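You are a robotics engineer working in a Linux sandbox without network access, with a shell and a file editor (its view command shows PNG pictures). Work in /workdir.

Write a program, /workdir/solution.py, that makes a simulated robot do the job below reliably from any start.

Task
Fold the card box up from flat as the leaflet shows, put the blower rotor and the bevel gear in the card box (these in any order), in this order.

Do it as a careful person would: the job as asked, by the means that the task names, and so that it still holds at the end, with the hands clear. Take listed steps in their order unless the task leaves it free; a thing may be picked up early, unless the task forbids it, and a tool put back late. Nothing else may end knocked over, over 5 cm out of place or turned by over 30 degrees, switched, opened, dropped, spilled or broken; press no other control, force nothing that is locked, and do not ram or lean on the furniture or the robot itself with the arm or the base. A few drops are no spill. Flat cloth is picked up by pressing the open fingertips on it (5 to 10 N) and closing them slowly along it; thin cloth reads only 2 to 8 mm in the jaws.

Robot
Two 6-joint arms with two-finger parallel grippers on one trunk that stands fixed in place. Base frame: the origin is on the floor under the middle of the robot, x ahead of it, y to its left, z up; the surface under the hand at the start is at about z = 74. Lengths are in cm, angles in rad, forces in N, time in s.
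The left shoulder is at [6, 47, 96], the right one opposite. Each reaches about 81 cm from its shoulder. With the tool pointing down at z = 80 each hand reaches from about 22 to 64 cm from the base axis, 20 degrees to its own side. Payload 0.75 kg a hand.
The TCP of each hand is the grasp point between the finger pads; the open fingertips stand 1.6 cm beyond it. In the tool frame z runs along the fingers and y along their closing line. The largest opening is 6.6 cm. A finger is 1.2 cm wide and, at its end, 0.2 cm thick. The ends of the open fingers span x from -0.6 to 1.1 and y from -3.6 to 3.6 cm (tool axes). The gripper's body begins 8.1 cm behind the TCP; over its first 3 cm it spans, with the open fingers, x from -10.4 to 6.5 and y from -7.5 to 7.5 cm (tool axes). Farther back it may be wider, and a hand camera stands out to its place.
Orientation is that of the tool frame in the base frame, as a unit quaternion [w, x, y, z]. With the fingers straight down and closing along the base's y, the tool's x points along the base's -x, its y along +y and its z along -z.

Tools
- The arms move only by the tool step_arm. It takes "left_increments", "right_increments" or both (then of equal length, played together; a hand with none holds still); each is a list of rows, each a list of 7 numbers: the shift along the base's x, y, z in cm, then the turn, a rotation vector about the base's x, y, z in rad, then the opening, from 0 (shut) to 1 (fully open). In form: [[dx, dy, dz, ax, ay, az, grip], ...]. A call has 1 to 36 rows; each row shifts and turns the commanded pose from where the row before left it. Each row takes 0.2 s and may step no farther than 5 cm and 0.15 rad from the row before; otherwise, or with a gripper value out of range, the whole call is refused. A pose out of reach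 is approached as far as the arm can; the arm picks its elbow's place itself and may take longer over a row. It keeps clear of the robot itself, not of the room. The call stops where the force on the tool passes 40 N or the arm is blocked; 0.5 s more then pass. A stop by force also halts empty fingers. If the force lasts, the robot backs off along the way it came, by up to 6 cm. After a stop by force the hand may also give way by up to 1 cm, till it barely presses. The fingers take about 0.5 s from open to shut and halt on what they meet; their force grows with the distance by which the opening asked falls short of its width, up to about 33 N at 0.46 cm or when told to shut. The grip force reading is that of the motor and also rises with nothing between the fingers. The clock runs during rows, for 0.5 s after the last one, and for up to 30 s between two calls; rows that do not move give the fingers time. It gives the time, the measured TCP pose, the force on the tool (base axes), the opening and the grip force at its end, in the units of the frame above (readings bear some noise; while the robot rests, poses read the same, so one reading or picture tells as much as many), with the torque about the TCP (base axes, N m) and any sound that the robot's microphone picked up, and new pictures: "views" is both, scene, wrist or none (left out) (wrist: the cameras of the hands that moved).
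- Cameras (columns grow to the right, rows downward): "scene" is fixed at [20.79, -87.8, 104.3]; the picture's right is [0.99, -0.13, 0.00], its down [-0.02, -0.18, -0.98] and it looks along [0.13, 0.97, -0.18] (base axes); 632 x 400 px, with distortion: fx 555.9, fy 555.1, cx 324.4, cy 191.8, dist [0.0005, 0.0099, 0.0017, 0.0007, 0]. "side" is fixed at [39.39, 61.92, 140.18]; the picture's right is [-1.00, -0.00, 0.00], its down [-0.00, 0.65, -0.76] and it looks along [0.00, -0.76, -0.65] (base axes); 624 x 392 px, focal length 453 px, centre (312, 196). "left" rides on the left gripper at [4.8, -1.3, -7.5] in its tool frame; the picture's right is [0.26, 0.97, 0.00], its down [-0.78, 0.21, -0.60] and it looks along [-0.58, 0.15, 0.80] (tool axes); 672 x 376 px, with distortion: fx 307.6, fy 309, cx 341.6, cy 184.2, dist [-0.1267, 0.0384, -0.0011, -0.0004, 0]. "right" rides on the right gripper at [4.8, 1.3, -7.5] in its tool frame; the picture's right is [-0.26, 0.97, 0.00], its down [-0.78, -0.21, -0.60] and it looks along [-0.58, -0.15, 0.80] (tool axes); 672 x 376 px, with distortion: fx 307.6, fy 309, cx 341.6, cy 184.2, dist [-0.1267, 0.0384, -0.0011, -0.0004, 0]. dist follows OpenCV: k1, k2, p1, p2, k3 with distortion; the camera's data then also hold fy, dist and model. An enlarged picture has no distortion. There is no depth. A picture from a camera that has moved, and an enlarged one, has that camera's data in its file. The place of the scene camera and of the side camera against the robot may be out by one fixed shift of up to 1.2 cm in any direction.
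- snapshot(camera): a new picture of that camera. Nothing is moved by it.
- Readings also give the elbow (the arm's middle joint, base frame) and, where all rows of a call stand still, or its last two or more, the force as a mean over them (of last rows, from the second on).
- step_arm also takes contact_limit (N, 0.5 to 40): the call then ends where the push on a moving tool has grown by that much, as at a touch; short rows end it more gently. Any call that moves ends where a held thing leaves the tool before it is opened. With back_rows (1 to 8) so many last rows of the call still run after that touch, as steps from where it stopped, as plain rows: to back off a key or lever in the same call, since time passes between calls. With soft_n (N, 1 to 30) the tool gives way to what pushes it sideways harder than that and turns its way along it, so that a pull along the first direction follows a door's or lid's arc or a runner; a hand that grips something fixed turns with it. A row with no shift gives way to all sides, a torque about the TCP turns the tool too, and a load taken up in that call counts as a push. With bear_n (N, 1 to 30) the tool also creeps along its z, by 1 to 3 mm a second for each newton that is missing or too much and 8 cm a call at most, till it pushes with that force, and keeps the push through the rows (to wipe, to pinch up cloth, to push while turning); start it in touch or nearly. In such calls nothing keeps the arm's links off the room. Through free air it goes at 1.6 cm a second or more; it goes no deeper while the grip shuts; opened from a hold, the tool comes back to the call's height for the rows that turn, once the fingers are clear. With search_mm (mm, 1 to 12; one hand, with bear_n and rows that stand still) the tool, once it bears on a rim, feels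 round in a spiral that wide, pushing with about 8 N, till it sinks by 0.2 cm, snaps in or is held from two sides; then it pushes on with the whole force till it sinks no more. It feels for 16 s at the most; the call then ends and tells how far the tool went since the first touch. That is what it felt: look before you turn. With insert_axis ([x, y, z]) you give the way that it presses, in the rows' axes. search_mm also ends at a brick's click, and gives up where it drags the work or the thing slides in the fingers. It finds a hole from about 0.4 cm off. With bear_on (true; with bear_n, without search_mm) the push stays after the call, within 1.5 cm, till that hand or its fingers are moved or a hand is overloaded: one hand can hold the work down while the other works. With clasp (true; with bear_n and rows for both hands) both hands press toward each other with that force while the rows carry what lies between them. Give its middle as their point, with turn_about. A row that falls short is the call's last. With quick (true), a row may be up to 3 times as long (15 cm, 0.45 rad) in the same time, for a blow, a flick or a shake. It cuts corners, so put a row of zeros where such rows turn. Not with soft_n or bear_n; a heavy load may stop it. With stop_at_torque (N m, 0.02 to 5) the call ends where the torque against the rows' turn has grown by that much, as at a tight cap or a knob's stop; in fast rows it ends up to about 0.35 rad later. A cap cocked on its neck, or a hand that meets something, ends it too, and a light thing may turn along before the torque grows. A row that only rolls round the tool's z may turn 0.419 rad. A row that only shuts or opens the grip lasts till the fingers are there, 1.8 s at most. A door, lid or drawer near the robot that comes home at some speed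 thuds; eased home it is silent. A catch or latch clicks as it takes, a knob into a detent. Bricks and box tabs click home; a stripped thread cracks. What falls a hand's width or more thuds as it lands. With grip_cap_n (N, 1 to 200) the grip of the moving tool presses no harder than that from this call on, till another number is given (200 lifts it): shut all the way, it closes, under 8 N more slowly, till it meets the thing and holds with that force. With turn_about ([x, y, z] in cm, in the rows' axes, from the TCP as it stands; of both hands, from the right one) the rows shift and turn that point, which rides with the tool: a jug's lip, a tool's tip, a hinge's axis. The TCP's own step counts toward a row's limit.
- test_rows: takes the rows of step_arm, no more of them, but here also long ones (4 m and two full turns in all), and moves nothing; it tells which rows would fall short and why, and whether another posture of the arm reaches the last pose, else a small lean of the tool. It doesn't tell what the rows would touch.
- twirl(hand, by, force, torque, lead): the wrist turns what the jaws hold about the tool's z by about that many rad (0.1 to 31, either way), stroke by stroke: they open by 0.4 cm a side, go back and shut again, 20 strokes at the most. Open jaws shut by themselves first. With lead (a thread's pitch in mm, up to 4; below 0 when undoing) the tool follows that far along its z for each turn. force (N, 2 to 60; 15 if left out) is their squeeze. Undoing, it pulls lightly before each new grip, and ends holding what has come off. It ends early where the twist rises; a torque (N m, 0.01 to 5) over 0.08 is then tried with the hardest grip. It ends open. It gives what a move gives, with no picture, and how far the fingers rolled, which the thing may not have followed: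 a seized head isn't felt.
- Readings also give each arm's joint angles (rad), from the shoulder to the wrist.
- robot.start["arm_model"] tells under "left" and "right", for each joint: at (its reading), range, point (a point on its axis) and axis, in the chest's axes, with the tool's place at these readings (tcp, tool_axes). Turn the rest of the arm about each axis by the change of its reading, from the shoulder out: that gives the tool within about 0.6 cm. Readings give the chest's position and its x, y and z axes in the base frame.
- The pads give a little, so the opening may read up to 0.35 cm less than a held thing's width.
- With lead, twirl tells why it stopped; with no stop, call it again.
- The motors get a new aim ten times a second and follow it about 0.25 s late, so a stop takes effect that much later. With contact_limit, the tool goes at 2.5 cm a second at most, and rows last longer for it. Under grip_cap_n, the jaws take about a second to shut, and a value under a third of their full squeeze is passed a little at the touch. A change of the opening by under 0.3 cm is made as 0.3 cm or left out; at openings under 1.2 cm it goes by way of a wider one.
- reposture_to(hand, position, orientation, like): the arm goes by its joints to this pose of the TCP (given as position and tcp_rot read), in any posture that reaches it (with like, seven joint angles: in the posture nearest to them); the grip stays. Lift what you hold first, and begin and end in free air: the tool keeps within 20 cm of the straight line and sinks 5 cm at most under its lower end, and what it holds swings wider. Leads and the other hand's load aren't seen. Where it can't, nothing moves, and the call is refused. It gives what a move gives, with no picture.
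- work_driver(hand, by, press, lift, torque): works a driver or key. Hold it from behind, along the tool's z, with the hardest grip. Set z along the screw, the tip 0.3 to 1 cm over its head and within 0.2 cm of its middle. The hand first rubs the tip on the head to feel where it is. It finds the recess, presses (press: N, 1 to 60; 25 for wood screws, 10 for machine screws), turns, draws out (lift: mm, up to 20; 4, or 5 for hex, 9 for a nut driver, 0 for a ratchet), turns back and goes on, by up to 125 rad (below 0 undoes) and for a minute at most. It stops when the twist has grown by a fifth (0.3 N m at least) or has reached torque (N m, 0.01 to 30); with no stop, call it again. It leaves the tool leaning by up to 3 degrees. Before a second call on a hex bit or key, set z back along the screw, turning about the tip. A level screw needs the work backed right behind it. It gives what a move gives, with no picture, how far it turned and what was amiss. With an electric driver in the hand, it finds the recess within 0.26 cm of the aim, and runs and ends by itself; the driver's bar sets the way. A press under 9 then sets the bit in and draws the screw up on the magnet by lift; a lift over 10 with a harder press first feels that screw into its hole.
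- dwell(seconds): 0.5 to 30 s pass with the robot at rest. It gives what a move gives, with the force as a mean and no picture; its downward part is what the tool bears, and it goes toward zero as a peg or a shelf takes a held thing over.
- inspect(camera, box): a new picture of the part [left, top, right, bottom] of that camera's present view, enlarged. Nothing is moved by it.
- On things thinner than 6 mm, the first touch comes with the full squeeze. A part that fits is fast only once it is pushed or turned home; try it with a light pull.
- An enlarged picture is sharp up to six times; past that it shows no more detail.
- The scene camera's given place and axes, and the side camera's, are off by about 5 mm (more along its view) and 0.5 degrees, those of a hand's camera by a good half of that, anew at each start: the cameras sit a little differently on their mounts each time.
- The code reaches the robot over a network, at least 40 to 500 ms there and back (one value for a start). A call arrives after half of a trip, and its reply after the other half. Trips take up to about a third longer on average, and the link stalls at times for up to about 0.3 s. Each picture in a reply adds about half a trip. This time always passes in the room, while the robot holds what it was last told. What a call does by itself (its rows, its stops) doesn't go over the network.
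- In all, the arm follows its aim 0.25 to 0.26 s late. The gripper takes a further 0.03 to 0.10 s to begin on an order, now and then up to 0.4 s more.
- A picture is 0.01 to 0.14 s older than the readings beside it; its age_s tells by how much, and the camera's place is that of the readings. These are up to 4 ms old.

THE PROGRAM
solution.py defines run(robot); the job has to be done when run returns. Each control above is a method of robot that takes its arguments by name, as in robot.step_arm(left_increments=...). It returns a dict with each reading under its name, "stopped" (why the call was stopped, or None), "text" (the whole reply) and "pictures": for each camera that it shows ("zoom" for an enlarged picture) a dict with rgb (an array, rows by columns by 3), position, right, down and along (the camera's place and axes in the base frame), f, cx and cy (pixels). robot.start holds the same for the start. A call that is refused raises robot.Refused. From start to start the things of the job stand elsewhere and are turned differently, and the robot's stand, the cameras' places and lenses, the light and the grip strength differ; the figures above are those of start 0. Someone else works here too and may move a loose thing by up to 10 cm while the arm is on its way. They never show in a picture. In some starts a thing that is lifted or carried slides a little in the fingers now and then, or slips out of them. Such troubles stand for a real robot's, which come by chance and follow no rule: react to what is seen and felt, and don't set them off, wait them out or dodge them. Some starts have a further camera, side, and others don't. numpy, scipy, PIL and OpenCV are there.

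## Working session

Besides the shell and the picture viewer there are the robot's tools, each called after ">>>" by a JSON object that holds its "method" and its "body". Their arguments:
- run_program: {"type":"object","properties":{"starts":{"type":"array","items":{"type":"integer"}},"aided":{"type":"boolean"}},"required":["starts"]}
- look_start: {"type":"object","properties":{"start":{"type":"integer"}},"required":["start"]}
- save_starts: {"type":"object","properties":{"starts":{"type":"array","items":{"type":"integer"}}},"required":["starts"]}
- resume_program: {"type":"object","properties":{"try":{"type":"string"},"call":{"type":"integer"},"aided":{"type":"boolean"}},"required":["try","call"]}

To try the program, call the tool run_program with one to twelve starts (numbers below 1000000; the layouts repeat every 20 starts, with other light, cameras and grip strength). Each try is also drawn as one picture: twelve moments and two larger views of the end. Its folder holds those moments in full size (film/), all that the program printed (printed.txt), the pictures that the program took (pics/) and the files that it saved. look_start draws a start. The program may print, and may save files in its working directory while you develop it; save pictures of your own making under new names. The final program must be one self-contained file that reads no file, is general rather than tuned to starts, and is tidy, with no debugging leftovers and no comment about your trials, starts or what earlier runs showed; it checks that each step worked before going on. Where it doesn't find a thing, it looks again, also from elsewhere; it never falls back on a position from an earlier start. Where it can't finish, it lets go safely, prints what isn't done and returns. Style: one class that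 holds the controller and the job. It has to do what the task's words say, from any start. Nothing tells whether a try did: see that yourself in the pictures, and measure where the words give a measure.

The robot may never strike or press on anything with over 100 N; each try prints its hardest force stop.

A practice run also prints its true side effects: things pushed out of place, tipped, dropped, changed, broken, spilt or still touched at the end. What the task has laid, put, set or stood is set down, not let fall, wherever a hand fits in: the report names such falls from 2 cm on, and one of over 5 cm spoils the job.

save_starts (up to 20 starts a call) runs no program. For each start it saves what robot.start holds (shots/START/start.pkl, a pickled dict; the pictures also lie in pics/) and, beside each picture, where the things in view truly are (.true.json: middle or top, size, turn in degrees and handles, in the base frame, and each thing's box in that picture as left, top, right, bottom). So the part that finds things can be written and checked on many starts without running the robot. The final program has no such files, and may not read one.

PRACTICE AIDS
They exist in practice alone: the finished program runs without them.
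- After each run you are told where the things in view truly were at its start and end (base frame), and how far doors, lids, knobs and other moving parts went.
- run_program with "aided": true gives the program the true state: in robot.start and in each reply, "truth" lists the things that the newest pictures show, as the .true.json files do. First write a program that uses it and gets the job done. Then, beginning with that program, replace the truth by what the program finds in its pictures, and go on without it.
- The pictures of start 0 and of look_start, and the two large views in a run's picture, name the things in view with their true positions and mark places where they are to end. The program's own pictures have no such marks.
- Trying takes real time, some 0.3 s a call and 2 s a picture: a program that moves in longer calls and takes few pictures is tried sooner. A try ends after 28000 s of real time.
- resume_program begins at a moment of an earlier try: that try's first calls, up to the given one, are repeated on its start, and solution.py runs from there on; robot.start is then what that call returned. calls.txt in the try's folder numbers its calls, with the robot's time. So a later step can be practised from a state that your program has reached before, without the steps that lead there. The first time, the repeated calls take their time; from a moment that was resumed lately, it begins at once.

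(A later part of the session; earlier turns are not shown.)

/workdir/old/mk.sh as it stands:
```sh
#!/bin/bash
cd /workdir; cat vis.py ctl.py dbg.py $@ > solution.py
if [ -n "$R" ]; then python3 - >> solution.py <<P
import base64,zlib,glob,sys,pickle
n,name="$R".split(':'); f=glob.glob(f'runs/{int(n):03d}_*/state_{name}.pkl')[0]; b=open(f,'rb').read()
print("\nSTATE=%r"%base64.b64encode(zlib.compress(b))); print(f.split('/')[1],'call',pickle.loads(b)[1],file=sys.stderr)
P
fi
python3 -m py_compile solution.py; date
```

```bash
cd /workdir && sed -n 1,140p solution.py
```

```text
"""Fold a card box up from its flat blank, then put the blower rotor and the bevel gear in it.

The hands' cameras are matched against a model of the blank, which gives the box's pose, the angle of every
crease and the hands' own errors. The next step is always chosen from what was last seen.
Lengths are in cm, forces in N and angles in degrees.
"""
import collections
import contextlib
import copy
import itertools
import math
from types import SimpleNamespace

import cv2
import numpy as np
from scipy.ndimage import map_coordinates
from scipy.spatial.transform import Rotation

TABLE, TABLE_EDGE = 74.0, 25.0
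HALF_CARD = 0.15
TIP = np.array([0.37, 0.0, 1.6])
OPEN = 6.6
HANDS = ("left", "right")
EX, EY, EZ = np.eye(3)


def sin(degrees):
    return math.sin(math.radians(degrees))


def cos(degrees):
    return math.cos(math.radians(degrees))


def turn(axis, degrees):
    return Rotation.from_rotvec(np.multiply(axis, math.radians(degrees))).as_matrix()


def rotvec(matrix):
    return Rotation.from_matrix(matrix).as_rotvec()


def from_rotvec(vector):
    return Rotation.from_rotvec(vector).as_matrix()


def from_quaternion(q):
    return Rotation.from_quat([q[1], q[2], q[3], q[0]]).as_matrix()


def unit(v):
    v = np.asarray(v, float)
    return v / np.maximum(np.linalg.norm(v, axis=-1, keepdims=True), 1e-9)


# ---- The blank. Its frame: x across, y along, z up from the table. ----

def wall(side):
    return 1 + (side > 0)


def ear(side, end):
    return 3 + 2 * (side > 0) + (end > 0)


def outer(end):
    return 7 + 3 * (end > 0)


def build_panels():
    """Each panel: parent, hinge point, hinge axis, convex outline, which edges are cut."""
    panels = [None] * 13

    def add(index, parent, pivot, axis, outline, cut, sx=1, sy=1):
        points = np.array([(x * sx, y * sy, HALF_CARD) for x, y in outline])
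        panels[index] = (parent, np.array([*pivot, HALF_CARD]), np.array(axis, float), points, cut)

    add(0, -1, (0, 0), EZ, [(-6.65, -10.8), (6.65, -10.8), (6.65, 10.8), (-6.65, 10.8)], ())
    for s in (-1, 1):
        add(wall(s), 0, (6.65 * s, 0), -s * EY, [(6.65, -10.5), (12.9, -10.5), (12.9, 10.5), (6.65, 10.5)], (1,), s)
        for e in (-1, 1):
            outline = [(6.95, 10.5), (12.72, 10.5), (12.45, 14.2), (11.15, 16.63), (7.3, 16.63), (6.95, 16.3)]
            add(ear(s, e), wall(s), (0, 10.5 * e), e * EX, outline, (1, 2, 3, 4, 5), s, e)
        strips = ((10.8, 17.1, 6.73, 6.73), (17.1, 17.8, 6.33, 6.3), (17.8, 23.77, 6.3, 6.02))
        for k, (near, far, w0, w1) in enumerate(strips):
            add(outer(s) + k, outer(s) + k - 1 if k else 0, (0, near * s), s * EX,
                [(-w0, near), (w0, near), (w1, far), (-w1, far)], (1, 2, 3) if k == 2 else (1, 3), 1, s)
    return panels


PANELS = build_panels()
SLOTS = [np.array([3.47 * s, 10.155 * e]) for s in (-1, 1) for e in (-1, 1)]
SLOT_HALF = np.array([1.39, 0.225])


def build_outline():
    """Bounding planes of every panel, and points spread along all their edges."""
    planes, rim = [], []
    for index, (_, _, _, points, cut) in enumerate(PANELS):
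        rows = [(*EZ, 2 * HALF_CARD, 1), (*-EZ, 0, 1)]
        for k, (a, b) in enumerate(zip(points, np.roll(points, -1, 0))):
            along = unit(b - a)
            out = np.cross(along, EZ)
            out *= np.sign(out @ (a - points.mean(0)))
            bulge = 0 if k in cut else 0.1
            rows.append((*out, out @ a + bulge, 2 if k in cut else 1))
            count = int(np.linalg.norm(b - a) / 0.55)
            for t in (np.arange(count) + 0.5) / max(count, 1):
                p = a + (b - a) * t + bulge * out
                if not (abs(p[1]) > 23.7 and 1.9 < abs(p[0]) < 5):
                    rim += [(index, *(p + face * HALF_CARD * EZ), *along) for face in (-1, 1)]
        planes.append(np.array(rows))
    for slot in SLOTS:
        for s in (-1, 1):
            rim += [(0, slot[0] + x, slot[1] + s * SLOT_HALF[1], 2 * HALF_CARD, *EX) for x in (-0.9, -0.3, 0.3, 0.9)]
            rim.append((0, slot[0] + s * SLOT_HALF[0], slot[1], 2 * HALF_CARD, *EY))
    rim = np.array(rim)
    return planes, rim[:, 0].astype(int), rim[:, 1:4], rim[:, 4:]


PLANES, RIM_PANEL, RIM_POINT, RIM_ALONG = build_outline()
CARRIES = np.eye(13, dtype=bool)
for _child in range(1, 13):
    CARRIES[:, _child] |= CARRIES[:, PANELS[_child][0]]


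def place_panels(box, angles):
    """Rotation and shift of each panel for a box pose (x, y, heading) and hinge angles, in degrees."""
    rotations, shifts = [turn(EZ, box[2])], [np.array([box[0], box[1], TABLE])]
    for (parent, pivot, axis, _, _), angle in zip(PANELS[1:], angles[1:]):
        r = turn(axis, angle)
        shifts.append(shifts[parent] + rotations[parent] @ (pivot - r @ pivot))
        rotations.append(rotations[parent] @ r)
    return np.array(rotations), np.array(shifts)


def cast(placed, eye, rays):
    """What each ray meets first (0 nothing, 1 a card face, 2 a cut edge), how far along it, and on which panel."""
    label, depth, panel = np.zeros(len(rays), int), np.full(len(rays), np.inf), np.full(len(rays), -1)
    for index, (r, t, planes) in enumerate(zip(*placed, PLANES)):
```

```bash
cd /workdir && sed -n 1040,1200p solution.py
```

```text
            return self.by_finger(arc(angle), axes, side * EX, opening), axes, opening / OPEN, push

        def ahead(angle):
            return at(angle, np.interp(angle, (-28, 0, 50, 86, 116), (OPEN, 5, 3.3, 3.3, 0)), 2 * (angle > -10))

        swings = [(lean, (lean - 12) * (side < 0)) for lean in range(12, 41, 4)]
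        choice = self.first_reachable(hand, [arc(90), arc(peak) + [0.6, -end, 0]],
                                      [((90 - swing) * end, -12 * side, lean * end, swing * end) for lean, swing in swings])
        top = self.on_panel(index, [12.9 * side, 15.5 * end, 0], {index: min(self.angles[index], -15)})
        axes = ahead(-28)[1]
        beyond, beside = (self.by_finger([top[0] + 1.5 * side, y * end, 1.7], axes, side * EX) for y in (18.3, 15.5))
        self.fold = end, side, {wall(side): 4, index: 8}, [{index: a} for a in (85, 45, -10)]
        self.tucked, self.squared = self.tucked - {index}, False
        self.travel(hand, beyond + 5 * EZ, axes, 1)
        self.move(speed=2, **{hand: [(beyond,), (beside,)]})
        for part in np.array_split(np.linspace(-16, peak, 16), 4):
            self.move(rebase=False, **{hand: [ahead(a) for a in part]})
        went_round = np.linalg.norm(self.pose(hand)[0] - self.target(hand)[0]) < 2
        self.keep(10)
        self.move(**{hand: [at(a, 1.5 * (a < 70), 0) for a in np.linspace(peak - 15, 65, 5)]})
        if went_round:
            self.tucked.add(index)
        self.judge()

    # ---- The end walls ----

    def crease_flap(self, end):
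        """Lift the box a little by its wall, put a finger under an end flap, raise the flap and bend its top over."""
        hand, holder, choice = hand_at(end), hand_at(-end), (0, 0, 35 * end)
        self.pinch_wall(holder)
        self.carry(holder, self.station())
        held = self.target(holder)[0]

        def at(point):
            return self.by_finger(point + 3 * EX, self.tool(*choice), end * EY), self.tool(*choice), 1

        def carrying(rise, roll):
            slope = max(rise + roll, 55)
            return self.on_flap(end, rise, roll, 23.77) - 2 * np.array([0, end * cos(slope), sin(slope)])

        def bend(states, newtons, shift=0.0):
            way, back, grip = [], [], self.target(holder)[0]
            for k, state in enumerate(states, 1):
                self.box[1] += shift / len(states)
                push = newtons * self.frame() @ unit(carrying(*np.add(state, 1)) - carrying(*state))
                way.append((*at(carrying(*state)), push))
                back.append((grip + shift * k / len(states) * EY, None, None, -7 * EZ - 0.8 * push * [1, 1, 0]))
            self.move(speed=1.5, rebase=False, **{hand: way, holder: back})

        self.view_end(*flap_view(end, self.angles[outer(end):][:3]))
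        edge = self.on_panel(outer(end) + 2, [0, 23.77 * end, 0], {})
        lift = max(5 - edge[2], 0)
        outside, under = (edge + [0, y * end, lift - 2.8] for y in (1.7, -1.6))
        self.travel(hand, *at(outside + [0, -3 * end, 7]), 10)
        self.look(hand, (0.7, 1, 1))
        self.go(hand, *at(outside + [0, 0.5 * end, 6]))
        self.fold = flap_view(end, CREASED, (18, 3, 0), FLAT)
        self.go(holder, held + lift * EZ, push=NO_PUSH, speed=1.5)
        self.go(hand, *at(outside), speed=2)
        self.go(hand, *at(under), speed=1)
        steps = np.linspace(0, 1, 9)[1:]
        self.move(rebase=False, **{hand: [(*at(under + t * (carrying(30, 0) - under)), 1.5 * t * EZ) for t in steps],
                                   holder: [(held + lift * (1 - t) * EZ, None, None, -7 * t * EZ) for t in steps]})
        bend(((38, 4), (48, 8)), 2.5)
        guesses = [(self.box, flap(end, *guess)) for guess in ((50, 8, 7), FLAT)]
        if self.match(self.hand_view(hand), guesses, (0.7, 0.7, 2), flap(end, 6, 5, 5)).angles[outer(end)] < 25:
            if self.tries["crease_flap", end] % 2 == 0:
                self.tucked -= {ear(side, end) for side in WALLS}  # an ear that stands out keeps the flap down
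            raise RuntimeError("the flap has not come up")
        bend(((58, 13), (68, 20)), 2.5, self.station(raised=True)[1] - self.box[1])
        bend(((78, 30), (85, 43), (88, 58), (88, 72)), 2.5)
        self.keep(5)
        bend(((78, 62), (64, 50), (50, 38), (42, 28)), 0)
        self.go(hand, self.world([0, 17 * end, 15]))
        self.judge()

    def roll_flap(self, end):
        """Bring an end flap over the ears and down inside them, and lock its tabs."""
        hand, holder = hand_at(end), hand_at(-end)
        self.pinch_wall(holder, WALLS[self.tries["roll_flap", end] % 2 == 0])  # the ear of a sagging wall keeps the tabs out
        self.carry(holder, self.station())
        self.view_end(*flap_view(end, self.angles[outer(end):][:3]))
        choice = self.first_reachable(hand, [[0, 8 * end, 7], [0, 9 * end, 0]], [(0, 0, lean * end) for lean in (3, 6)])
        self.travel(hand, self.world([0, 13 * end, 14.5]), self.tool(*choice), 1, 15)
        self.look(hand, (0.7, 1, 1))
        self.fold = flap_view(end, ROLLED, HALF_ROLLED, CREASED)
        if self.angles[outer(end)] < 75:
            self.clicks[end] = 0
            self.turn_in(end, self.tool(*choice))
        else:
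            self.go(hand, self.world([0, 10.2 * end, 8]), None, 0.7)
        self.pinch_tabs(end, self.tool(*choice))
        if self.clicks[end] >= 2:
            self.fold = flap_view(end, ROLLED)
        self.judge()
        if self.angles[outer(end)] < 75:
            return
        self.fold = flap_view(end, ROLLED, HALF_ROLLED)
        self.press_top(end)
        if self.clicks[end] or self.tries["roll_flap", end] > 3:
            self.locked.add(end)
            self.angles, self.fold = self.changed({**flap(end, *ROLLED), ear(1, end): 90, ear(-1, end): 90}), None

    def turn_in(self, end, axes):
        """Push a flap's last panel over and down with the inner finger. One that has sprung back is first raised by the outer finger."""
        hand, (rise, *roll) = hand_at(end), self.angles[outer(end):][:3]

        def at(point, opening=OPEN):
            return self.by_finger(point, axes, -end * EY, opening), axes, opening / OPEN

        def face(rise, roll):
            return self.on_flap(end, rise, roll, 22.0)

        def pushing(rise, roll):
            opening = OPEN if roll < 105 else np.interp(roll, (105, 170), (12.5, 11.3)) - face(rise, roll)[1] * end
            return (*at(face(rise, roll), min(opening, OPEN)), 4 * self.frame() @ unit(face(rise, roll + 1) - face(rise, roll)))

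        def backing(y, share=0.0):
            leaning, opening = self.tool(0, 0, (35 - 30 * share) * end), OPEN - 2.5 * share
            return self.by_finger([0, y * end, 3.8], leaning, end * EY, opening), leaning, opening / OPEN

        if sum(roll) < 70:
            edge = self.on_panel(outer(end) + 2, [0, 23.77 * end, HALF_CARD], {})
            outside = np.array([0, (max(edge[1] * end, 14) + 1.8) * end, edge[2] - 1.6])
            self.travel(hand, *at(outside), 14.5)
            parts = [[pushing(*state) for state in states] for states in
                     (((55, 50), (63, 64), (70, 78), (78, 88)), ((83, 96), (86, 104), (87, 114), (87, 124), (87, 134)))]
        else:
            self.travel(hand, *backing(12.8 + 6.3 * cos(rise)), 14.5)
            parts = [[(*backing(11.7), -3 * end * self.frame() @ EY)], [backing(11.7, share) for share in np.linspace(0.2, 1, 5)]]
        for part in parts + [[pushing(88, roll) for roll in (144, 154, 164)]]:
            self.move(speed=1.0, rebase=False, **{hand: part})

    def pinch_tabs(self, end, axes):
        """Pinch an end wall low down till it is shut, then drag its inner side down so that the tabs drop into their slots."""
        hand, drags = hand_at(end), 0
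        for x in (0, -3, 3, 0, -2, 2):
            self.go(hand, self.world([x, 10.3 * end, 1.4]), axes, 3.6 / OPEN, NO_PUSH, speed=1.5, grip_cap_n=200)
            self.move(rebase=False, **{hand: [(None, None, 0), (), (), ()]})
            self.anchor(hand)
            middle = self.pose(hand)[0]
            if self.opening(hand) < 1.25:
                self.move(rebase=False, grip_cap_n=10, **{hand: [(), (None, None, None, -10 * EZ), (middle - 0.4 * EZ,), ()]})
                self.anchor(hand)
                drags += 1
            self.move(**{hand: [(None, None, None, -2 * EZ), (), (None, None, 3.6 / OPEN), (), (), (middle, None, None, NO_PUSH)]})
            if self.clicks[end] >= 2 or drags == 3:
                break
        self.move(grip_cap_n=200, **{hand: [(None, None, 0.7), (self.world([0, 10.3 * end, 11]),)]})

    def press_top(self, end):
        """Press firmly on top of an end wall, so that its tabs go right home."""
        hand, top = hand_at(end), np.array([0, 10.35 * end, 6.7])
        axes = self.tool(*self.first_reachable(hand, [top - EZ, top + 4 * EZ], [(yaw * end, 0, lean * end) for yaw in (90, 75, 60) for lean in (4, 8)]))
        self.go(hand, self.world(top + 2.5 * EZ), axes, 0)
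        self.settle(hand, self.world(top + 0.8 * EZ), axes)
        self.bear(16, hand)
        while self.force(hand)[2] < FIRM and self.push[hand][2] > -30:
            self.go(hand, push=self.push[hand] - 4 * EZ, rebase=False)
            self.anchor(hand, EZ)
        self.move(**{hand: [(None, None, None, NO_PUSH), (self.world(top + 6 * EZ), None, 1)]})
```

```bash
cd /workdir && cat mk.sh final.sh; grep -n "clicks\|FIRM" p2.py p3.py | cut -c1-200; grep -n "def bear" -A22 p2.py p3.py | cut -c1-200; grep -n "def anchor" -A16 p2.py | cut -c1-200; grep -n "def force" -A6 p2.py | cut -c1-200
```

```text
#!/bin/bash
# [R=run:start:step] [OPT="dict(...)"] mk.sh [extra files]
cd /workdir; cat p1.py p2.py p3.py dbg.py $@ > solution.py
[ -n "$OPT" ] && echo "OPT=$OPT" >> solution.py
if [ -n "$R" ]; then python3 - >> solution.py <<P
import base64,zlib,glob,sys,pickle
n,st,name="$R".split(':'); f=f'runs/{int(n):03d}_start{st}/state_{name}.pkl'; b=open(f,'rb').read()
print("\nSTATE=%r"%base64.b64encode(zlib.compress(b))); print(f.split('/')[1],'call',pickle.loads(b)[1],file=sys.stderr)
P
fi
python3 -m py_compile solution.py; python3 -m pyflakes solution.py 2>/dev/null; date
#!/bin/bash
cd /workdir; cat p1.py p2.py p3.py | grep -v '#D$' > solution.py; python3 -m py_compile solution.py; python3 lint.py; grep -n "log(\|self.show\|self.miss(\|self.T\b\|open(\|global " solution.py; wc -l solution.py; md5sum solution.py; date
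p3.py:22:FIRM = 25  # what a holding hand should read: its push and its joints' friction
p3.py:64:        self.pinching, self.misses, self.clicks, self.tries = None, 0, collections.Counter(), collections.Counter()
p3.py:215:        self.clicks[1 if self.locked else -1] += sum(line.count("click") for line in reply["text"].splitlines() if line.startswith("heard"))
p3.py:450:        lack = np.clip(min(FIRM - force[2], 33 - np.linalg.norm(force)), -7, 7)
p3.py:461:            if abs(FIRM - self.force("right")[2]) < 2.5:
p3.py:737:            self.clicks[end] = 0
p3.py:742:        if self.clicks[end] >= 2:
p3.py:749:        if self.clicks[end] or self.tries["roll_flap", end] > 3:
p3.py:799:            if self.clicks[end] >= 2 or drags == 3:
p3.py:811:        while self.force(hand)[2] < FIRM and self.push[hand][2] > -30:
p3.py:439:    def bear(self, newtons, *hands):
p3.py-440-        """From just over the card, put the fingertips down and keep them pressing."""
p3.py-441-        self.move(rebase=False, **{hand: [(self.target(hand)[0] - 0.9 * EZ,), (None, None, None, -newtons * EZ)] for hand in hands})
p3.py-442-        for _ in range(3):
p3.py-443-            if max([self.anchor(hand, EZ) for hand in hands]) < 0.1:
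p3.py-444-                break
p3.py-445-            self.move(rebase=False, **{hand: [()] for hand in hands})
p3.py-446-
p3.py-447-    def brace(self, against=NO_PUSH):
p3.py-448-        """The next leg for the holding right hand: it bears against the other hand's push, and keeps pressing firmly."""
p3.py-449-        force = self.force("right")
p3.py-450-        lack = np.clip(min(FIRM - force[2], 33 - np.linalg.norm(force)), -7, 7)
p3.py-451-        return None, None, None, np.r_[-against[:2], np.clip(self.push["right"][2] - 0.7 * lack, -32, -8)]
p3.py-452-
p3.py-453-    def hold(self, spot, grip=0.0):
p3.py-454-        """Press the card firmly down at this spot with the right hand."""
p3.py-455-        now = self.local(self.pose("right")[0])
p3.py-456-        if np.linalg.norm(now[:2] - spot) > 2 or now[2] > 1.5 or self.force("right")[2] < 8 or not self.push["right"].any():
p3.py-457-            self.withdraw("left", 12)
p3.py-458-            self.hover("right", *self.pressing_spot("right", [spot, np.add(spot, (0, -0.9))], 28, self.box), grip)
p3.py-459-            self.bear(14, "right")
p3.py-460-        for _ in range(4):
p3.py-461-            if abs(FIRM - self.force("right")[2]) < 2.5:
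```

```bash
cd /workdir && grep -n "def press_top" -A16 p3.py | cut -c1-220; cat sum.sh steps.sh; ls *.py | head -80
```

```text
803:    def press_top(self, end):
804-        """Press firmly on top of an end wall, so that its tabs go right home."""
805-        hand, top = hand_at(end), np.array([0, 10.35 * end, 6.7])
806-        axes = self.tool(*self.first_reachable(hand, [top - EZ, top + 4 * EZ], [(yaw * end, 0, lean * end) for yaw in (90, 75, 60) for lean in (4, 8)]))
807-        self.go(hand, self.world(top + 2.5 * EZ), axes, 0)
808-        self.settle(hand, self.world(top + 0.8 * EZ), axes)
809-        self.bear(16, hand)
810-        self.show(hand, 'top')  #D
811-        while self.force(hand)[2] < FIRM and self.push[hand][2] > -30:
812-            self.go(hand, push=self.push[hand] - 4 * EZ, rebase=False)
813-            self.anchor(hand, EZ)
814-            self.show(hand, 'top')  #D
815-        self.move(**{hand: [(None, None, None, NO_PUSH), (self.world(top + 6 * EZ), None, 1)]})
816-
817-    # ---- The parts ----
818-
819-    def part_tool(self, name):
#!/bin/bash
# sum.sh run [pattern]: short account of each start of a run
cd /workdir; date
for d in runs/$(printf %03d $1)_start*; do echo "== $d"; grep -E "${2:-^STEP|FAILED|^END|Error|^stop|  #|Traceback}" $d/log.txt | cut -c1-${W:-170}; done
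#!/bin/bash
# steps.sh run : step list and troubles of each start
cd /workdir
for d in runs/$(printf %03d $1)_start${2:-*}; do echo "== $d"; grep ^STEP $d/log.txt | awk '{printf "%s%s ",$3,($4=="call"?"":$4 ($5=="call"?"":$5))}' | sed 's/open_wall/ow/g; s/raise_wall/rw/g; s/fold_ear/ear/g; s/crease_flap/cf/g; s/roll_flap/rf/g; s/square_walls/sq/g; s/straighten/st/g; s/slide_blank/slide/g; s/pick_part/pick/g; s/place_part/place/g; s/blower//g; s/bevel//g'; echo; grep -E "FAILED|^stop|Error|  #" $d/log.txt | grep -v "heard: a click\|^  # \['heard" | cut -c1-${W:-230}; done
cal.py
cal2.py
cal3.py
cat.py
ctl.py
dbg.py
draw.py
e1.py
e2.py
ed.py
exp.py
expv.py
fing.py
inj.py
job.py
kin.py
lay.py
lib.py
lint.py
mont.py
off.py
ow.py
p1.py
p2.py
p3.py
p3_tmp.py
rect.py
solution.py
t1.py
t10.py
t11.py
t12.py
t13.py
t14.py
t15.py
t16.py
t17.py
t18.py
t19.py
t2.py
t20.py
t21.py
t22.py
t23.py
t24.py
t25.py
t26.py
t27.py
t28.py
t29.py
t3.py
t30.py
t31.py
t32.py
t33.py
t34.py
t35.py
t36.py
t4.py
t5.py
t6.py
t7.py
t8.py
t9.py
vis.py
```

```bash
cd /workdir && cat dbg.py | head -90; OPT="dict(maxfail=8,maxrep=6,tmax=1800)" ./mk.sh
```

```text
import pickle, traceback
np.set_printoptions(precision=2,suppress=True,linewidth=200,legacy='1.25')
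_log=open('log.txt','w')
def log(*a):
    _log.write(' '.join(('%.2f'%b if isinstance(b,float) else str(b)) for b in a)+'\n'); _log.flush()
NAMES=['card box','front wall','back wall','right front ear','left front ear','right back ear','left back ear','right outer wall','right wall top','right inner wall','left outer wall','left wall top','left inner wall']
SHORT='b F B rf lf rb lb Ro Rt Ri Lo Lt Li'.split()
def angs(a): return ' '.join(f'{n}{v:.0f}' for n,v in zip(SHORT,a) if abs(v)>=.5)
def overlay(view,box,angles):
    im=np.clip(255*(np.maximum(view.rgb[:,:,::-1],0)/255.)**.7,0,255).astype(np.uint8).copy()
    pl=place_panels(box,angles); P=np.einsum("nij,nj->ni",pl[0][RIM_PANEL],RIM_POINT)+pl[1][RIM_PANEL]
    for p in project(view,P[::2]):
        if abs(p).max()<2000: cv2.circle(im,tuple(np.int32(p*8)),5,(0,0,255),-1,cv2.LINE_AA,3)
    panel,points,normal,err=match_edges(view,pl,3)
    for p,e in zip(project(view,points),err): cv2.circle(im,tuple(np.int32(p*8)),9,(0,200,0) if abs(e)<1.5 else (0,255,255),-1,cv2.LINE_AA,3)
    return im
def pack(v): return dict(K=v.K,eye=v.eye,axes=v.axes,pivot=v.pivot,rgb=np.clip(v.rgb,0,255).round().astype(np.uint8),valid=v.valid)
class Stop(Exception): pass
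class Job(BoxJob):
    until=None; maxfail=4; maxrep=3; tmax=1100
    def __init__(s,robot):
        s.T={}; s.n=0; s.k=0; s.heard(robot.start); BoxJob.__init__(s,robot)
    def heard(s,r):
        for t in r.get('truth') or []: s.T[t['name'].replace('card box ','')]=t
        odd=[l for l in r['text'].split('\n') if l and not l.startswith(('taken','time_s','left_','right_','chest','left joints','right joints')) and 'it has an f' not in l and l!=getattr(s,'_st',0)]
        for l in odd:
            if l.startswith('stops so far'): s._st=l
        if odd and r is not getattr(getattr(s,'robot',None),'start',r): log('  #',odd)
    def tbox(s): b=s.T['card box']; return np.array([*b['centre'][:2],b['yaw']+90])
    def tang(s): return np.array([0]+[s.T[n]['now'] if n in s.T else np.nan for n in NAMES[1:]])
    def ang(s): return angs(s.tang())+f" box{s.tbox()} t{s.T['card box']['tilt']}" if 'card box' in s.T else ''
    def show(s,h,tag=''):
        p,R=s.pose(h); z=s.frame().T@R[:,2]
        log('',tag,f"t{s.reading['time_s']:.0f}",h[0],s.local(p).round(1),'F',(s.frame().T@s.force(h)).round(),'op %.1f/%.0f'%(s.opening(h),s.reading[h+'_grasp_force']),'|',s.ang())
    def tl(s,h):
        b=s.tbox() if 'card box' in s.T else s.box
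        return (turn(EZ,b[2]).T@(s.pose(h)[0]-[b[0],b[1],TABLE])).round(1)
    def miss(s,h):
        o=other(h); f=lambda v,n=1:'['+' '.join('%.*f'%(n,x) for x in v)+']'
        log('   m'+f(s.frame().T@(s.pose(h)[0]-s.target(h)[0])),f(s.frame().T@s.force(h),0),f(s.tl(h)),'H'+f(s.frame().T@(s.pose(o)[0]-s.target(o)[0])),f(s.frame().T@s.force(o),0),f(s.tl(o)),s.ang())
    def hand_view(s,h):
        s._v=BoxJob.hand_view(s,h); return s._v
    def save_view(s):
        s.n+=1; pickle.dump(dict(views=[pack(s._v)],T=s.T),open(f'look{s.n:03d}.pkl','wb')); cv2.imwrite(f'fit{s.n:03d}.jpg',overlay(s._v,s.box,s.angles))
    def matched(s,view,box_sd,angle_sd,guesses,fits):
        s.n+=1; T='card box' in s.T; h=view.hand; fit=min(fits,key=lambda f:f.cost)
        pickle.dump(dict(views=[pack(view)],hand=h,angles=s.angles,guesses=guesses,box_sd=box_sd,angle_sd=angle_sd,doubt=s.doubt[h],truth=(s.tbox(),s.tang()) if T else None),open(f'look{s.n:03d}.pkl','wb'))
        w=np.degrees(rotvec(fit.view.twist)).round(1)
        log(f' look{s.n}',h[0],' '.join('%.0f+%.0f/%d'%(1000*f.wrong,1000*(f.cost-f.wrong)+f.edges/2,f.edges) for f in sorted(fits,key=lambda f:f.cost)[:3]),'box',(fit.box-(s.tbox() if T else 0)).round(1),'dz %.2f'%fit.view.offset[2],'w',w,angs(fit.angles))
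        cv2.imwrite(f'fit{s.n:03d}.jpg',overlay(fit.view,fit.box,fit.angles))
    def trail(s,rows):
        s._tr=(getattr(s,'_tr',[])+['    ~'+' '.join(f"{k[0]} n{len(v)} d{np.sum(v,0)[:3].round(1)} max{np.abs(np.array(v)[:,:3]).max():.1f} F{s.force(k[:-11]).round()} push{s.push[k[:-11]].round()} at{s.local(s.pose(k[:-11])[0]).round(1)}" for k,v in rows.items())])[-5:]
    def failed(s,e):
        if 'stopped' in str(e): log('\n'.join(s._tr))
        log('FAILED',repr(e),[f.name+':%d'%f.lineno for f in traceback.extract_tb(e.__traceback__)][1:],s.ang()); s.zoom('side',s.world([0,0,3]),28)
        s.nf=getattr(s,'nf',0)+1
        if s.nf>=s.maxfail: raise Stop()
    def zoom(s,cam,p,r=12):
        if cam not in s.robot.start['pictures']: cam='scene'
        c=s.robot.start['pictures'][cam]
        d=np.array(p)-c['position']; z=d@c['along']; u=c['cx']+c['f']*(d@c['right'])/z; v=c['cy']+c['f']*(d@c['down'])/z
        H,W=c['rgb'].shape[:2]; h=min(c['f']*r/z,H/2-1); w=h*W/H; u=np.clip(u,w,W-w); v=np.clip(v,h,H-h)
        q=s.robot.inspect(camera=cam,box=[int(u-w),int(v-h),int(u+w),int(v+h)]); s.heard(q); s.n+=1
        cv2.imwrite(f'fit{s.n:03d}.jpg',np.clip(255*(q['pictures']['zoom']['rgb'][:,:,::-1]/255.)**.7,0,255).astype(np.uint8)); log(' pic',s.n)
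    def mark(s,step):
        s.k+=1; name=step[0].__name__+' '+' '.join(map(str,step[1:]))
        d={k:v for k,v in s.__dict__.items() if k not in('robot','_v','until','maxfail','maxrep','tmax','nf','rep')}; d['reading']={k:v for k,v in s.reading.items() if k!='pictures'}; d['k']=s.k-1
        pickle.dump((d,s.robot.calls,{k:v for k,v in s.robot.start.items() if k!='pictures'},{c:{k:(v if k!='rgb' else np.zeros(v.shape[:2]+(0,))) for k,v in p.items()} for c,p in s.robot.start['pictures'].items()}),open(f'state_{s.k}.pkl','wb'))
        log(f'STEP {s.k}',name,'call',s.robot.calls,'t%.0f'%s.reading['time_s'],'|',s.ang())
        s.rep=getattr(s,'rep',[])+[name]
        if s.until and name.startswith(s.until) or s.reading['time_s']>s.tmax or (s.rep.count(name)>s.maxrep and name!='survey '): raise Stop()
class Counted:
    def __init__(s,robot): s.r=robot; s.calls=0; s.start=robot.start; s.Refused=robot.Refused
    def __getattr__(s,n):
        def f(**k): s.calls+=1; return getattr(s.r,n)(**k)
        return f
def begin(robot):
    if 'STATE' not in globals(): return Job(robot)
    import base64,zlib
    d,robot.calls,start,pics=pickle.loads(zlib.decompress(base64.b64decode(STATE))); robot.start=dict(start,pictures=pics)
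    x=Job.__new__(Job); x.__dict__.update(d); x.robot=robot; return x
def run_(x):
    t=x.work(); x.finish(t); log('END',t,x.ang(),[x.T.get(n,{}).get('centre') for n in PARTS])
def run(robot):
    try:
        x=begin(Counted(robot)); x.__dict__.update(globals().get('OPT',{})); run_(x)
    except Stop: log('stop')
    except Exception: log(traceback.format_exc()[-900:])
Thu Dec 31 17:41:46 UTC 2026
```

>>> {"method": "run_program", "body": {"starts": [113], "aided": true}}

```text
start 113: the program ran to its end; ended at 613 s after 360 calls; force stops 0; side effects: none; picture: runs/103_start113/film.png
truly, at the start (base frame, cm): card box middle [35.3, 26.6, 74.1], turned -66.0 degrees; blower rotor middle [22.0, -6.6, 75.7], turned -100.0 degrees; card box inside top [35.6, 26.8, 74.3], turned -66.0 degrees; bevel gear middle [29.9, -7.9, 75.6], turned -100.0 degrees; card box right front ear middle [31.9, 10.4, 74.1], turned to 0.0 degrees (shut 90.0, open 0.0); order tray middle [25.9, -7.2, 74.6], turned -100.0 degrees; card box right inner wall middle [43.8, 7.6, 74.1], turned to 0.0 degrees (shut 90.0, open 0.0); card box right wall top middle [42.4, 10.7, 74.1], turned to 0.0 degrees (shut 90.0, open 0.0); card box right outer wall middle [41.0, 13.9, 74.1], turned to 0.0 degrees (shut 90.0, open 0.0); card box front wall middle [26.3, 22.6, 74.1], turned to 0.0 degrees (shut 90.0, open 0.0); card box left back ear middle [38.6, 42.9, 74.1], turned to 0.0 degrees (shut 90.0, open 0.0); card box left outer wall middle [29.5, 39.4, 74.1], turned to 0.0 degrees (shut 90.0, open 0.0); card box right back ear middle [49.6, 18.3, 74.1], turned to 0.0 degrees (shut 90.0, open 0.0); card box left wall top middle [28.1, 42.6, 74.1], turned to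 0.0 degrees (shut 90.0, open 0.0); card box back wall middle [44.2, 30.7, 74.1], turned to 0.0 degrees (shut 90.0, open 0.0); card box left inner wall middle [26.7, 45.7, 74.1], turned to 0.0 degrees (shut 90.0, open 0.0)
truly, at the end (base frame, cm): card box middle [32.1, 9.6, 74.1], turned -90.0 degrees; blower rotor middle [32.4, 11.2, 75.6], turned 168.0 degrees; card box inside top [32.5, 9.6, 74.3], turned -90.0 degrees; bevel gear middle [32.3, 5.9, 75.5], turned 174.0 degrees; card box left wall top middle [32.2, 20.1, 80.5], turned to 87.5 degrees (shut 90.0, open 0.0); card box left outer wall middle [32.2, 20.5, 77.3], turned to 89.5 degrees (shut 90.0, open 0.0); card box left front ear middle [28.4, 20.2, 77.3], turned to 89.6 degrees (shut 90.0, open 0.0); card box left inner wall middle [32.2, 19.8, 77.4], turned to 91.8 degrees (shut 90.0, open 0.0); card box left back ear middle [36.0, 20.1, 77.3], turned to 89.6 degrees (shut 90.0, open 0.0); card box front wall middle [25.3, 9.7, 77.3], turned to 87.2 degrees (shut 90.0, open 0.0); card box back wall middle [38.9, 9.6, 77.3], turned to 87.4 degrees (shut 90.0, open 0.0); folded teal t-shirt middle [52.2, -25.0, 79.2], turned -90.0 degrees; card box right wall top middle [32.0, -0.9, 80.5], turned to 85.9 degrees (shut 90.0, open 0.0); folded teal t-shirt middle [53.3, -25.1, 77.1], turned -89.0 degrees; order tray middle [25.8, -5.9, 74.6], turned -97.0 degrees; folded teal t-shirt middle [52.5, -24.7, 75.0], turned -91.0 degrees
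truly, parts that move: card box right front ear turns from 90 (shut) to 0 (open) degrees: 0 at the start, -27.9 to 151 on the way, 89.6 at the end; card box right inner wall turns from 90 (shut) to 0 (open) degrees: 0 at the start, 0 to 108.3 on the way, 93.4 at the end; card box right wall top turns from 90 (shut) to 0 (open) degrees: 0 at the start, 0 to 98.8 on the way, 85.9 at the end; card box right outer wall turns from 90 (shut) to 0 (open) degrees: 0 at the start, 0 to 90.4 on the way, 89.5 at the end; card box front wall turns from 90 (shut) to 0 (open) degrees: 0 at the start, 0 to 147 on the way, 87.2 at the end; card box left back ear turns from 90 (shut) to 0 (open) degrees: 0 at the start, -21.9 to 146 on the way, 89.6 at the end; card box left outer wall turns from 90 (shut) to 0 (open) degrees: 0 at the start, 0 to 90.4 on the way, 89.5 at the end; card box right back ear turns from 90 (shut) to 0 (open) degrees: 0 at the start, -21.9 to 151.7 on the way, 89.6 at the end
The box is folded and both parts are in it.
```

```bash
cd /workdir && cp final_102.bak solution.py; grep -n "STEP\|heard\| top \|FAILED" runs/103_start113/log.txt | cut -c1-230 | tail -32; echo; for d in runs/09[89]_* runs/10[01]_* runs/09[0-6]_*; do [ -f $d/log.txt ] && { echo "== $d"; grep -E "heard| top t|^END" $d/log.txt | cut -c1-200; }; done | head -120
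```

```text
1:STEP 1 survey  call 0 t0 |  box[35.3 26.6 24. ] t0
9:STEP 2 slide_blank  call 6 t5 |  box[35.3 26.6 24. ] t0
15:FAILED RuntimeError('a pose was out of reach') ['slide_blank:899', 'move:664']  box[33.9 22.9  3. ] t0
17:STEP 3 survey  call 18 t28 |  box[33.9 22.9  3. ] t0
25:STEP 4 open_wall 1 call 26 t40 |  box[33.1 23.3 -2. ] t0
49:STEP 5 raise_wall 1 call 60 t84 | B22 box[31.9 23.   1. ] t0
66:STEP 6 straighten 39.0 call 85 t131 | B86 rb-9 lb-9 box[31.5 23.3  4. ] t0
72:STEP 7 open_wall -1 call 95 t148 | B86 rb-9 lb-9 box[39.7 22.2  2. ] t0
96:STEP 8 raise_wall -1 call 127 t182 | F22 B86 rf1 rb-9 lb-9 box[39.3 21.   4. ] t0
113:STEP 9 fold_ear -1 1 call 150 t227 | F88 B86 rf-13 lf-13 rb-9 lb-9 box[39.8 21.3  1. ] t0
122:STEP 10 fold_ear 1 1 call 163 t256 | F80 B86 rf-13 lf89 rb-9 lb-9 box[39.9 21.4  1. ] t0
131:STEP 11 fold_ear -1 -1 call 175 t286 | F80 B76 rf-13 lf89 rb-9 lb87 box[39.9 21.5  1. ] t0
143:STEP 12 fold_ear 1 -1 call 194 t326 | F79 B88 rf88 lf88 rb-9 lb87 box[37.9 22.8  1. ] t0
152:STEP 13 square_walls -1 call 208 t358 | F79 B90 rf88 lf88 rb90 lb87 Lo0 box[32.2 22.2  0. ] t0
157:STEP 14 crease_flap -1 call 215 t369 | F88 B90 rf88 lf88 rb90 lb87 Lo0 box[32.2 22.2  0. ] t0
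170:STEP 15 roll_flap -1 call 234 t405 | F88 B88 rf88 lf88 rb90 lb87 Ro50 Rt24 Ri1 box[31.5 12.   0. ] t0
182:  # ['heard: click, click']
186: top t453 r [ -0.2 -10.2   6.5] F [ 1.  2. 18.] op 0.0/24 | F87 B88 rf90 lf88 rb90 lb86 Ro90 Rt85 Ri94 box[31.5 11.9  0. ] t0
187: top t454 r [ -0.2 -10.3   6.5] F [ 0.  0. 18.] op 0.0/25 | F87 B88 rf90 lf88 rb90 lb86 Ro90 Rt85 Ri94 box[31.5 11.9  0. ] t0
188: top t454 r [ -0.2 -10.3   6.5] F [ 5.  9. 25.] op 0.0/25 | F87 B88 rf90 lf88 rb90 lb86 Ro90 Rt86 Ri94 box[31.5 11.9  0. ] t0
189: top t455 r [ -0.2 -10.3   6.5] F [ 4. 10. 28.] op 0.0/25 | F87 B88 rf90 lf88 rb90 lb86 Ro90 Rt86 Ri94 box[31.5 11.9  0. ] t0
190:STEP 16 crease_flap 1 call 267 t458 | F87 B88 rf90 lf88 rb90 lb86 Ro90 Rt86 Ri93 box[31.5 11.9  0. ] t0
206:STEP 17 roll_flap 1 call 293 t505 | F87 B88 rf90 lf89 rb90 lb87 Ro90 Rt86 Ri93 Lo50 Lt23 Li1 box[32.2  9.8  0. ] t0
215:  # ['heard: click, click']
219: top t539 l [-0.  10.4  6.5] F [ 4. -3. 15.] op 0.0/23 | F87 B87 rf90 lf90 rb90 lb90 Ro90 Rt86 Ri93 Lo90 Lt85 Li94 box[32.2  9.6  0. ] t0
220: top t540 l [-0.  10.3  6.5] F [ 6. -3. 23.] op 0.0/24 | F87 B87 rf90 lf90 rb90 lb90 Ro90 Rt86 Ri93 Lo90 Lt87 Li92 box[32.2  9.6  0. ] t0
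221: top t541 l [-0.1 10.4  6.5] F [ 5. -1. 23.] op 0.0/24 | F87 B87 rf90 lf90 rb90 lb90 Ro90 Rt86 Ri93 Lo90 Lt87 Li92 box[32.2  9.6  0. ] t0
222: top t542 l [-0.1 10.4  6.5] F [ 8. -5. 29.] op 0.0/24 | F87 B87 rf90 lf90 rb90 lb90 Ro90 Rt86 Ri93 Lo90 Lt87 Li92 box[32.2  9.6  0. ] t0
223:STEP 18 pick_part blower rotor call 316 t544 | F87 B87 rf90 lf90 rb90 lb90 Ro90 Rt86 Ri93 Lo90 Lt88 Li92 box[32.2  9.6  0. ] t0
232:STEP 19 place_part blower rotor call 331 t564 | F87 B87 rf90 lf90 rb90 lb90 Ro90 Rt86 Ri93 Lo90 Lt88 Li92 box[32.2  9.6  0. ] t0
236:STEP 20 pick_part bevel gear call 339 t578 | F87 B87 rf90 lf90 rb90 lb90 Ro90 Rt86 Ri93 Lo90 Lt88 Li92 box[32.1  9.5  0. ] t0
244:STEP 21 place_part bevel gear call 350 t593 | F87 B87 rf90 lf90 rb90 lb90 Ro90 Rt86 Ri93 Lo90 Lt88 Li92 box[32.1  9.6  0. ] t0

== runs/098_start106
== runs/099_start106
== runs/100_start106
== runs/101_start106
== runs/101_start20
== runs/101_start59
== runs/101_start61
== runs/101_start66
== runs/101_start86
== runs/090_start21
== runs/091_start29
== runs/092_start32
  # ['heard: click, click']
 top t508 r [  0.  -10.3   6.6] F [ 3.  7. 21.] op 0.0/26 | F89 B87 rf90 lf90 rb90 lb90 Ro90 Rt87 Ri92 box[30.8  9.7 -2. ] t0
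 top t509 r [  0.  -10.3   6.6] F [ 4.  7. 24.] op 0.0/26 | F89 B87 rf90 lf90 rb90 lb90 Ro90 Rt87 Ri92 box[30.8  9.7 -2. ] t0
 top t510 r [  0.  -10.3   6.6] F [ 5. 10. 27.] op 0.0/26 | F89 B87 rf90 lf90 rb90 lb90 Ro90 Rt87 Ri92 box[30.8  9.7 -2. ] t0
 top t511 r [  0.  -10.3   6.6] F [ 8. 13. 30.] op 0.0/26 | F89 B87 rf90 lf90 rb90 lb90 Ro90 Rt88 Ri92 box[30.8  9.7 -2. ] t0
== runs/093_start40
  # ['heard: click, click']
 top t448 r [  0.  -10.4   6.7] F [ 3.  5. 20.] op 0.0/26 | 
 top t448 r [  0.  -10.4   6.7] F [ 2.  4. 22.] op 0.0/26 | 
 top t449 r [  0.  -10.4   6.6] F [ 5.  8. 27.] op 0.0/25 | 
  # ['heard: click, click']
 top t530 l [-0.  10.2  6.9] F [ 6. -4. 20.] op 0.0/25 | 
 top t531 l [-0.  10.3  6.9] F [ 6. -6. 23.] op 0.0/25 | 
 top t532 l [-0.  10.3  6.9] F [ 7. -7. 25.] op 0.0/25 | 
END None  [None, None]
== runs/093_start41
  # ['heard: click, click']
 top t448 r [ -0.1 -10.4   6.6] F [-1. -1. 18.] op 0.0/26 | 
 top t448 r [ -0.1 -10.4   6.6] F [ 6.  8. 23.] op 0.0/26 | 
 top t449 r [ -0.2 -10.4   6.6] F [ 5.  8. 27.] op 0.0/26 | 
  # ['heard: click, click']
 top t530 l [-0.  10.3  6.5] F [ 3. -1. 21.] op 0.0/26 | 
 top t531 l [-0.  10.3  6.5] F [ 3. -2. 25.] op 0.0/26 | 
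END the blower rotor is not where it was  [None, None]
== runs/093_start42
  # ['heard: click, click']
 top t440 r [ -0.1 -10.4   6.6] F [ 3.  5. 19.] op 0.0/23 | 
 top t440 r [ -0.1 -10.4   6.6] F [ 6.  8. 21.] op 0.0/23 | 
 top t441 r [ -0.1 -10.4   6.5] F [ 6. 10. 26.] op 0.0/23 | 
  # ['heard: click, click']
 top t530 l [ 0.1 10.3  6.7] F [ 4. -3. 20.] op 0.0/23 | 
 top t531 l [ 0.  10.3  6.7] F [ 5. -6. 25.] op 0.0/23 | 
 top t532 l [ 0.  10.3  6.7] F [ 5. -5. 26.] op 0.0/22 | 
END None  [None, None]
== runs/093_start43
  # ['heard: click, click']
 top t608 r [ -0.1 -10.5   6.5] F [-0. -0. 19.] op 0.0/26 | 
 top t609 r [ -0.1 -10.5   6.5] F [ 2.  4. 22.] op 0.0/25 | 
 top t610 r [ -0.1 -10.5   6.5] F [ 5. 10. 27.] op 0.0/26 | 
  # ['heard: click, click']
 top t708 l [-0.1 10.4  6.6] F [ 6. -5. 16.] op 0.0/25 | 
 top t709 l [-0.1 10.5  6.6] F [ 7. -7. 20.] op 0.0/26 | 
 top t710 l [-0.1 10.4  6.6] F [ 7. -6. 25.] op 0.0/26 | 
END None  [None, None]
== runs/093_start44
  # ['heard: click, click']
 top t494 r [ -0.  -10.5   6.5] F [ 2.  3. 18.] op 0.0/25 | 
 top t495 r [ -0.  -10.5   6.5] F [ 4.  5. 23.] op 0.0/25 | 
 top t496 r [ -0.  -10.5   6.5] F [ 3.  5. 26.] op 0.0/26 | 
  # ['heard: click, click']
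 top t584 l [-0.1 10.4  6.5] F [ 5. -2. 17.] op 0.0/25 | 
 top t585 l [-0.1 10.4  6.5] F [ 6. -4. 21.] op 0.0/25 | 
 top t586 l [-0.1 10.4  6.5] F [ 6. -4. 25.] op 0.0/25 | 
 top t586 l [-0.1 10.4  6.5] F [ 6. -4. 29.] op 0.0/25 | 
END None  [None, None]
== runs/093_start45
  # ['heard: click, click']
 top t456 r [ -0.  -10.4   6.6] F [ 1.  6. 18.] op 0.0/24 | 
 top t457 r [ -0.  -10.4   6.6] F [ 3.  7. 22.] op 0.0/25 | 
 top t458 r [ -0.  -10.4   6.6] F [ 3.  8. 25.] op 0.0/24 | 
 top t459 r [  0.  -10.4   6.5] F [ 3. 10. 28.] op 0.0/25 | 
  # ['heard: click, click']
 top t547 l [ 0.1 10.3  6.8] F [ 4. -3. 19.] op 0.0/25 | 
 top t548 l [ 0.1 10.4  6.8] F [ 5. -3. 22.] op 0.0/25 | 
 top t549 l [ 0.1 10.4  6.8] F [ 5. -4. 26.] op 0.0/26 | 
END None  [None, None]
== runs/093_start48
  # ['heard: click, click']
 top t438 r [ -0.2 -10.4   6.6] F [ 4.  6. 18.] op 0.0/25 | 
 top t439 r [ -0.2 -10.4   6.6] F [ 4.  6. 20.] op 0.0/25 | 
 top t440 r [ -0.3 -10.5   6.6] F [ 4.  8. 21.] op 0.0/24 | 
 top t441 r [ -0.3 -10.5   6.6] F [ 6. 10. 25.] op 0.0/25 | 
 top t442 r [ -0.3 -10.5   6.5] F [ 3.  5. 28.] op 0.0/25 | 
  # ['heard: click, click']
 top t521 l [ 0.  10.4  6.7] F [ 3. -4. 20.] op 0.0/26 | 
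 top t522 l [ 0.  10.4  6.7] F [ 6. -5. 20.] op 0.0/26 | 
 top t523 l [-0.  10.4  6.7] F [ 5. -5. 23.] op 0.0/26 | 
 top t524 l [-0.  10.4  6.6] F [ 6. -7. 29.] op 0.0/26 | 
END None  [None, None]
== runs/093_start49
  # ['heard: click, click']
 top t540 r [ -0.1 -10.6   6.4] F [ 3.  6. 17.] op 0.0/24 | 
 top t541 r [ -0.1 -10.6   6.4] F [ 4.  6. 22.] op 0.0/23 | 
 top t542 r [ -0.1 -10.6   6.4] F [ 5.  8. 26.] op 0.0/24 | 
  # ['heard: click, click']
 top t631 l [ 0.1 10.3  6.7] F [ 3. -4. 16.] op 0.0/23 | 
 top t632 l [ 0.1 10.3  6.7] F [ 3. -5. 18.] op 0.0/23 | 
 top t633 l [ 0.1 10.4  6.7] F [ 5. -5. 19.] op 0.0/23 | 
 top t634 l [ 0.1 10.4  6.6] F [ 5. -7. 23.] op 0.0/23 | 
 top t635 l [ 0.1 10.4  6.6] F [ 7. -7. 31.] op 0.0/23 | 
END None  [None, None]
== runs/093_start50
  # ['heard: click, click']
 top t498 r [ -0.  -10.4   6.5] F [ 5.  6. 14.] op 0.0/23 | 
 top t499 r [ -0.  -10.4   6.5] F [ 6. 10. 16.] op 0.0/22 | 
 top t500 r [ -0.1 -10.4   6.5] F [ 7. 11. 20.] op 0.0/22 | 
 top t501 r [ -0.1 -10.5   6.5] F [ 8. 15. 24.] op 0.0/23 | 
 top t502 r [ -0.1 -10.5   6.5] F [ 9. 16. 28.] op 0.0/23 | 
  # ['heard: click, click']
 top t593 l [-0.  10.3  6.7] F [ 2. -1. 20.] op 0.0/23 | 
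 top t594 l [-0.  10.3  6.7] F [ 4. -4. 25.] op 0.0/22 | 
END None  [None, None]
== runs/093_start51
  # ['heard: click, click']
 top t449 r [ -0.1 -10.5   6.3] F [ 2.  2. 19.] op 0.0/20 | 
 top t449 r [ -0.1 -10.6   6.4] F [ 2.  4. 23.] op 0.0/20 | 
 top t450 r [ -0.1 -10.6   6.4] F [ 3.  3. 27.] op 0.0/20 | 
  # ['heard: click, click']
```

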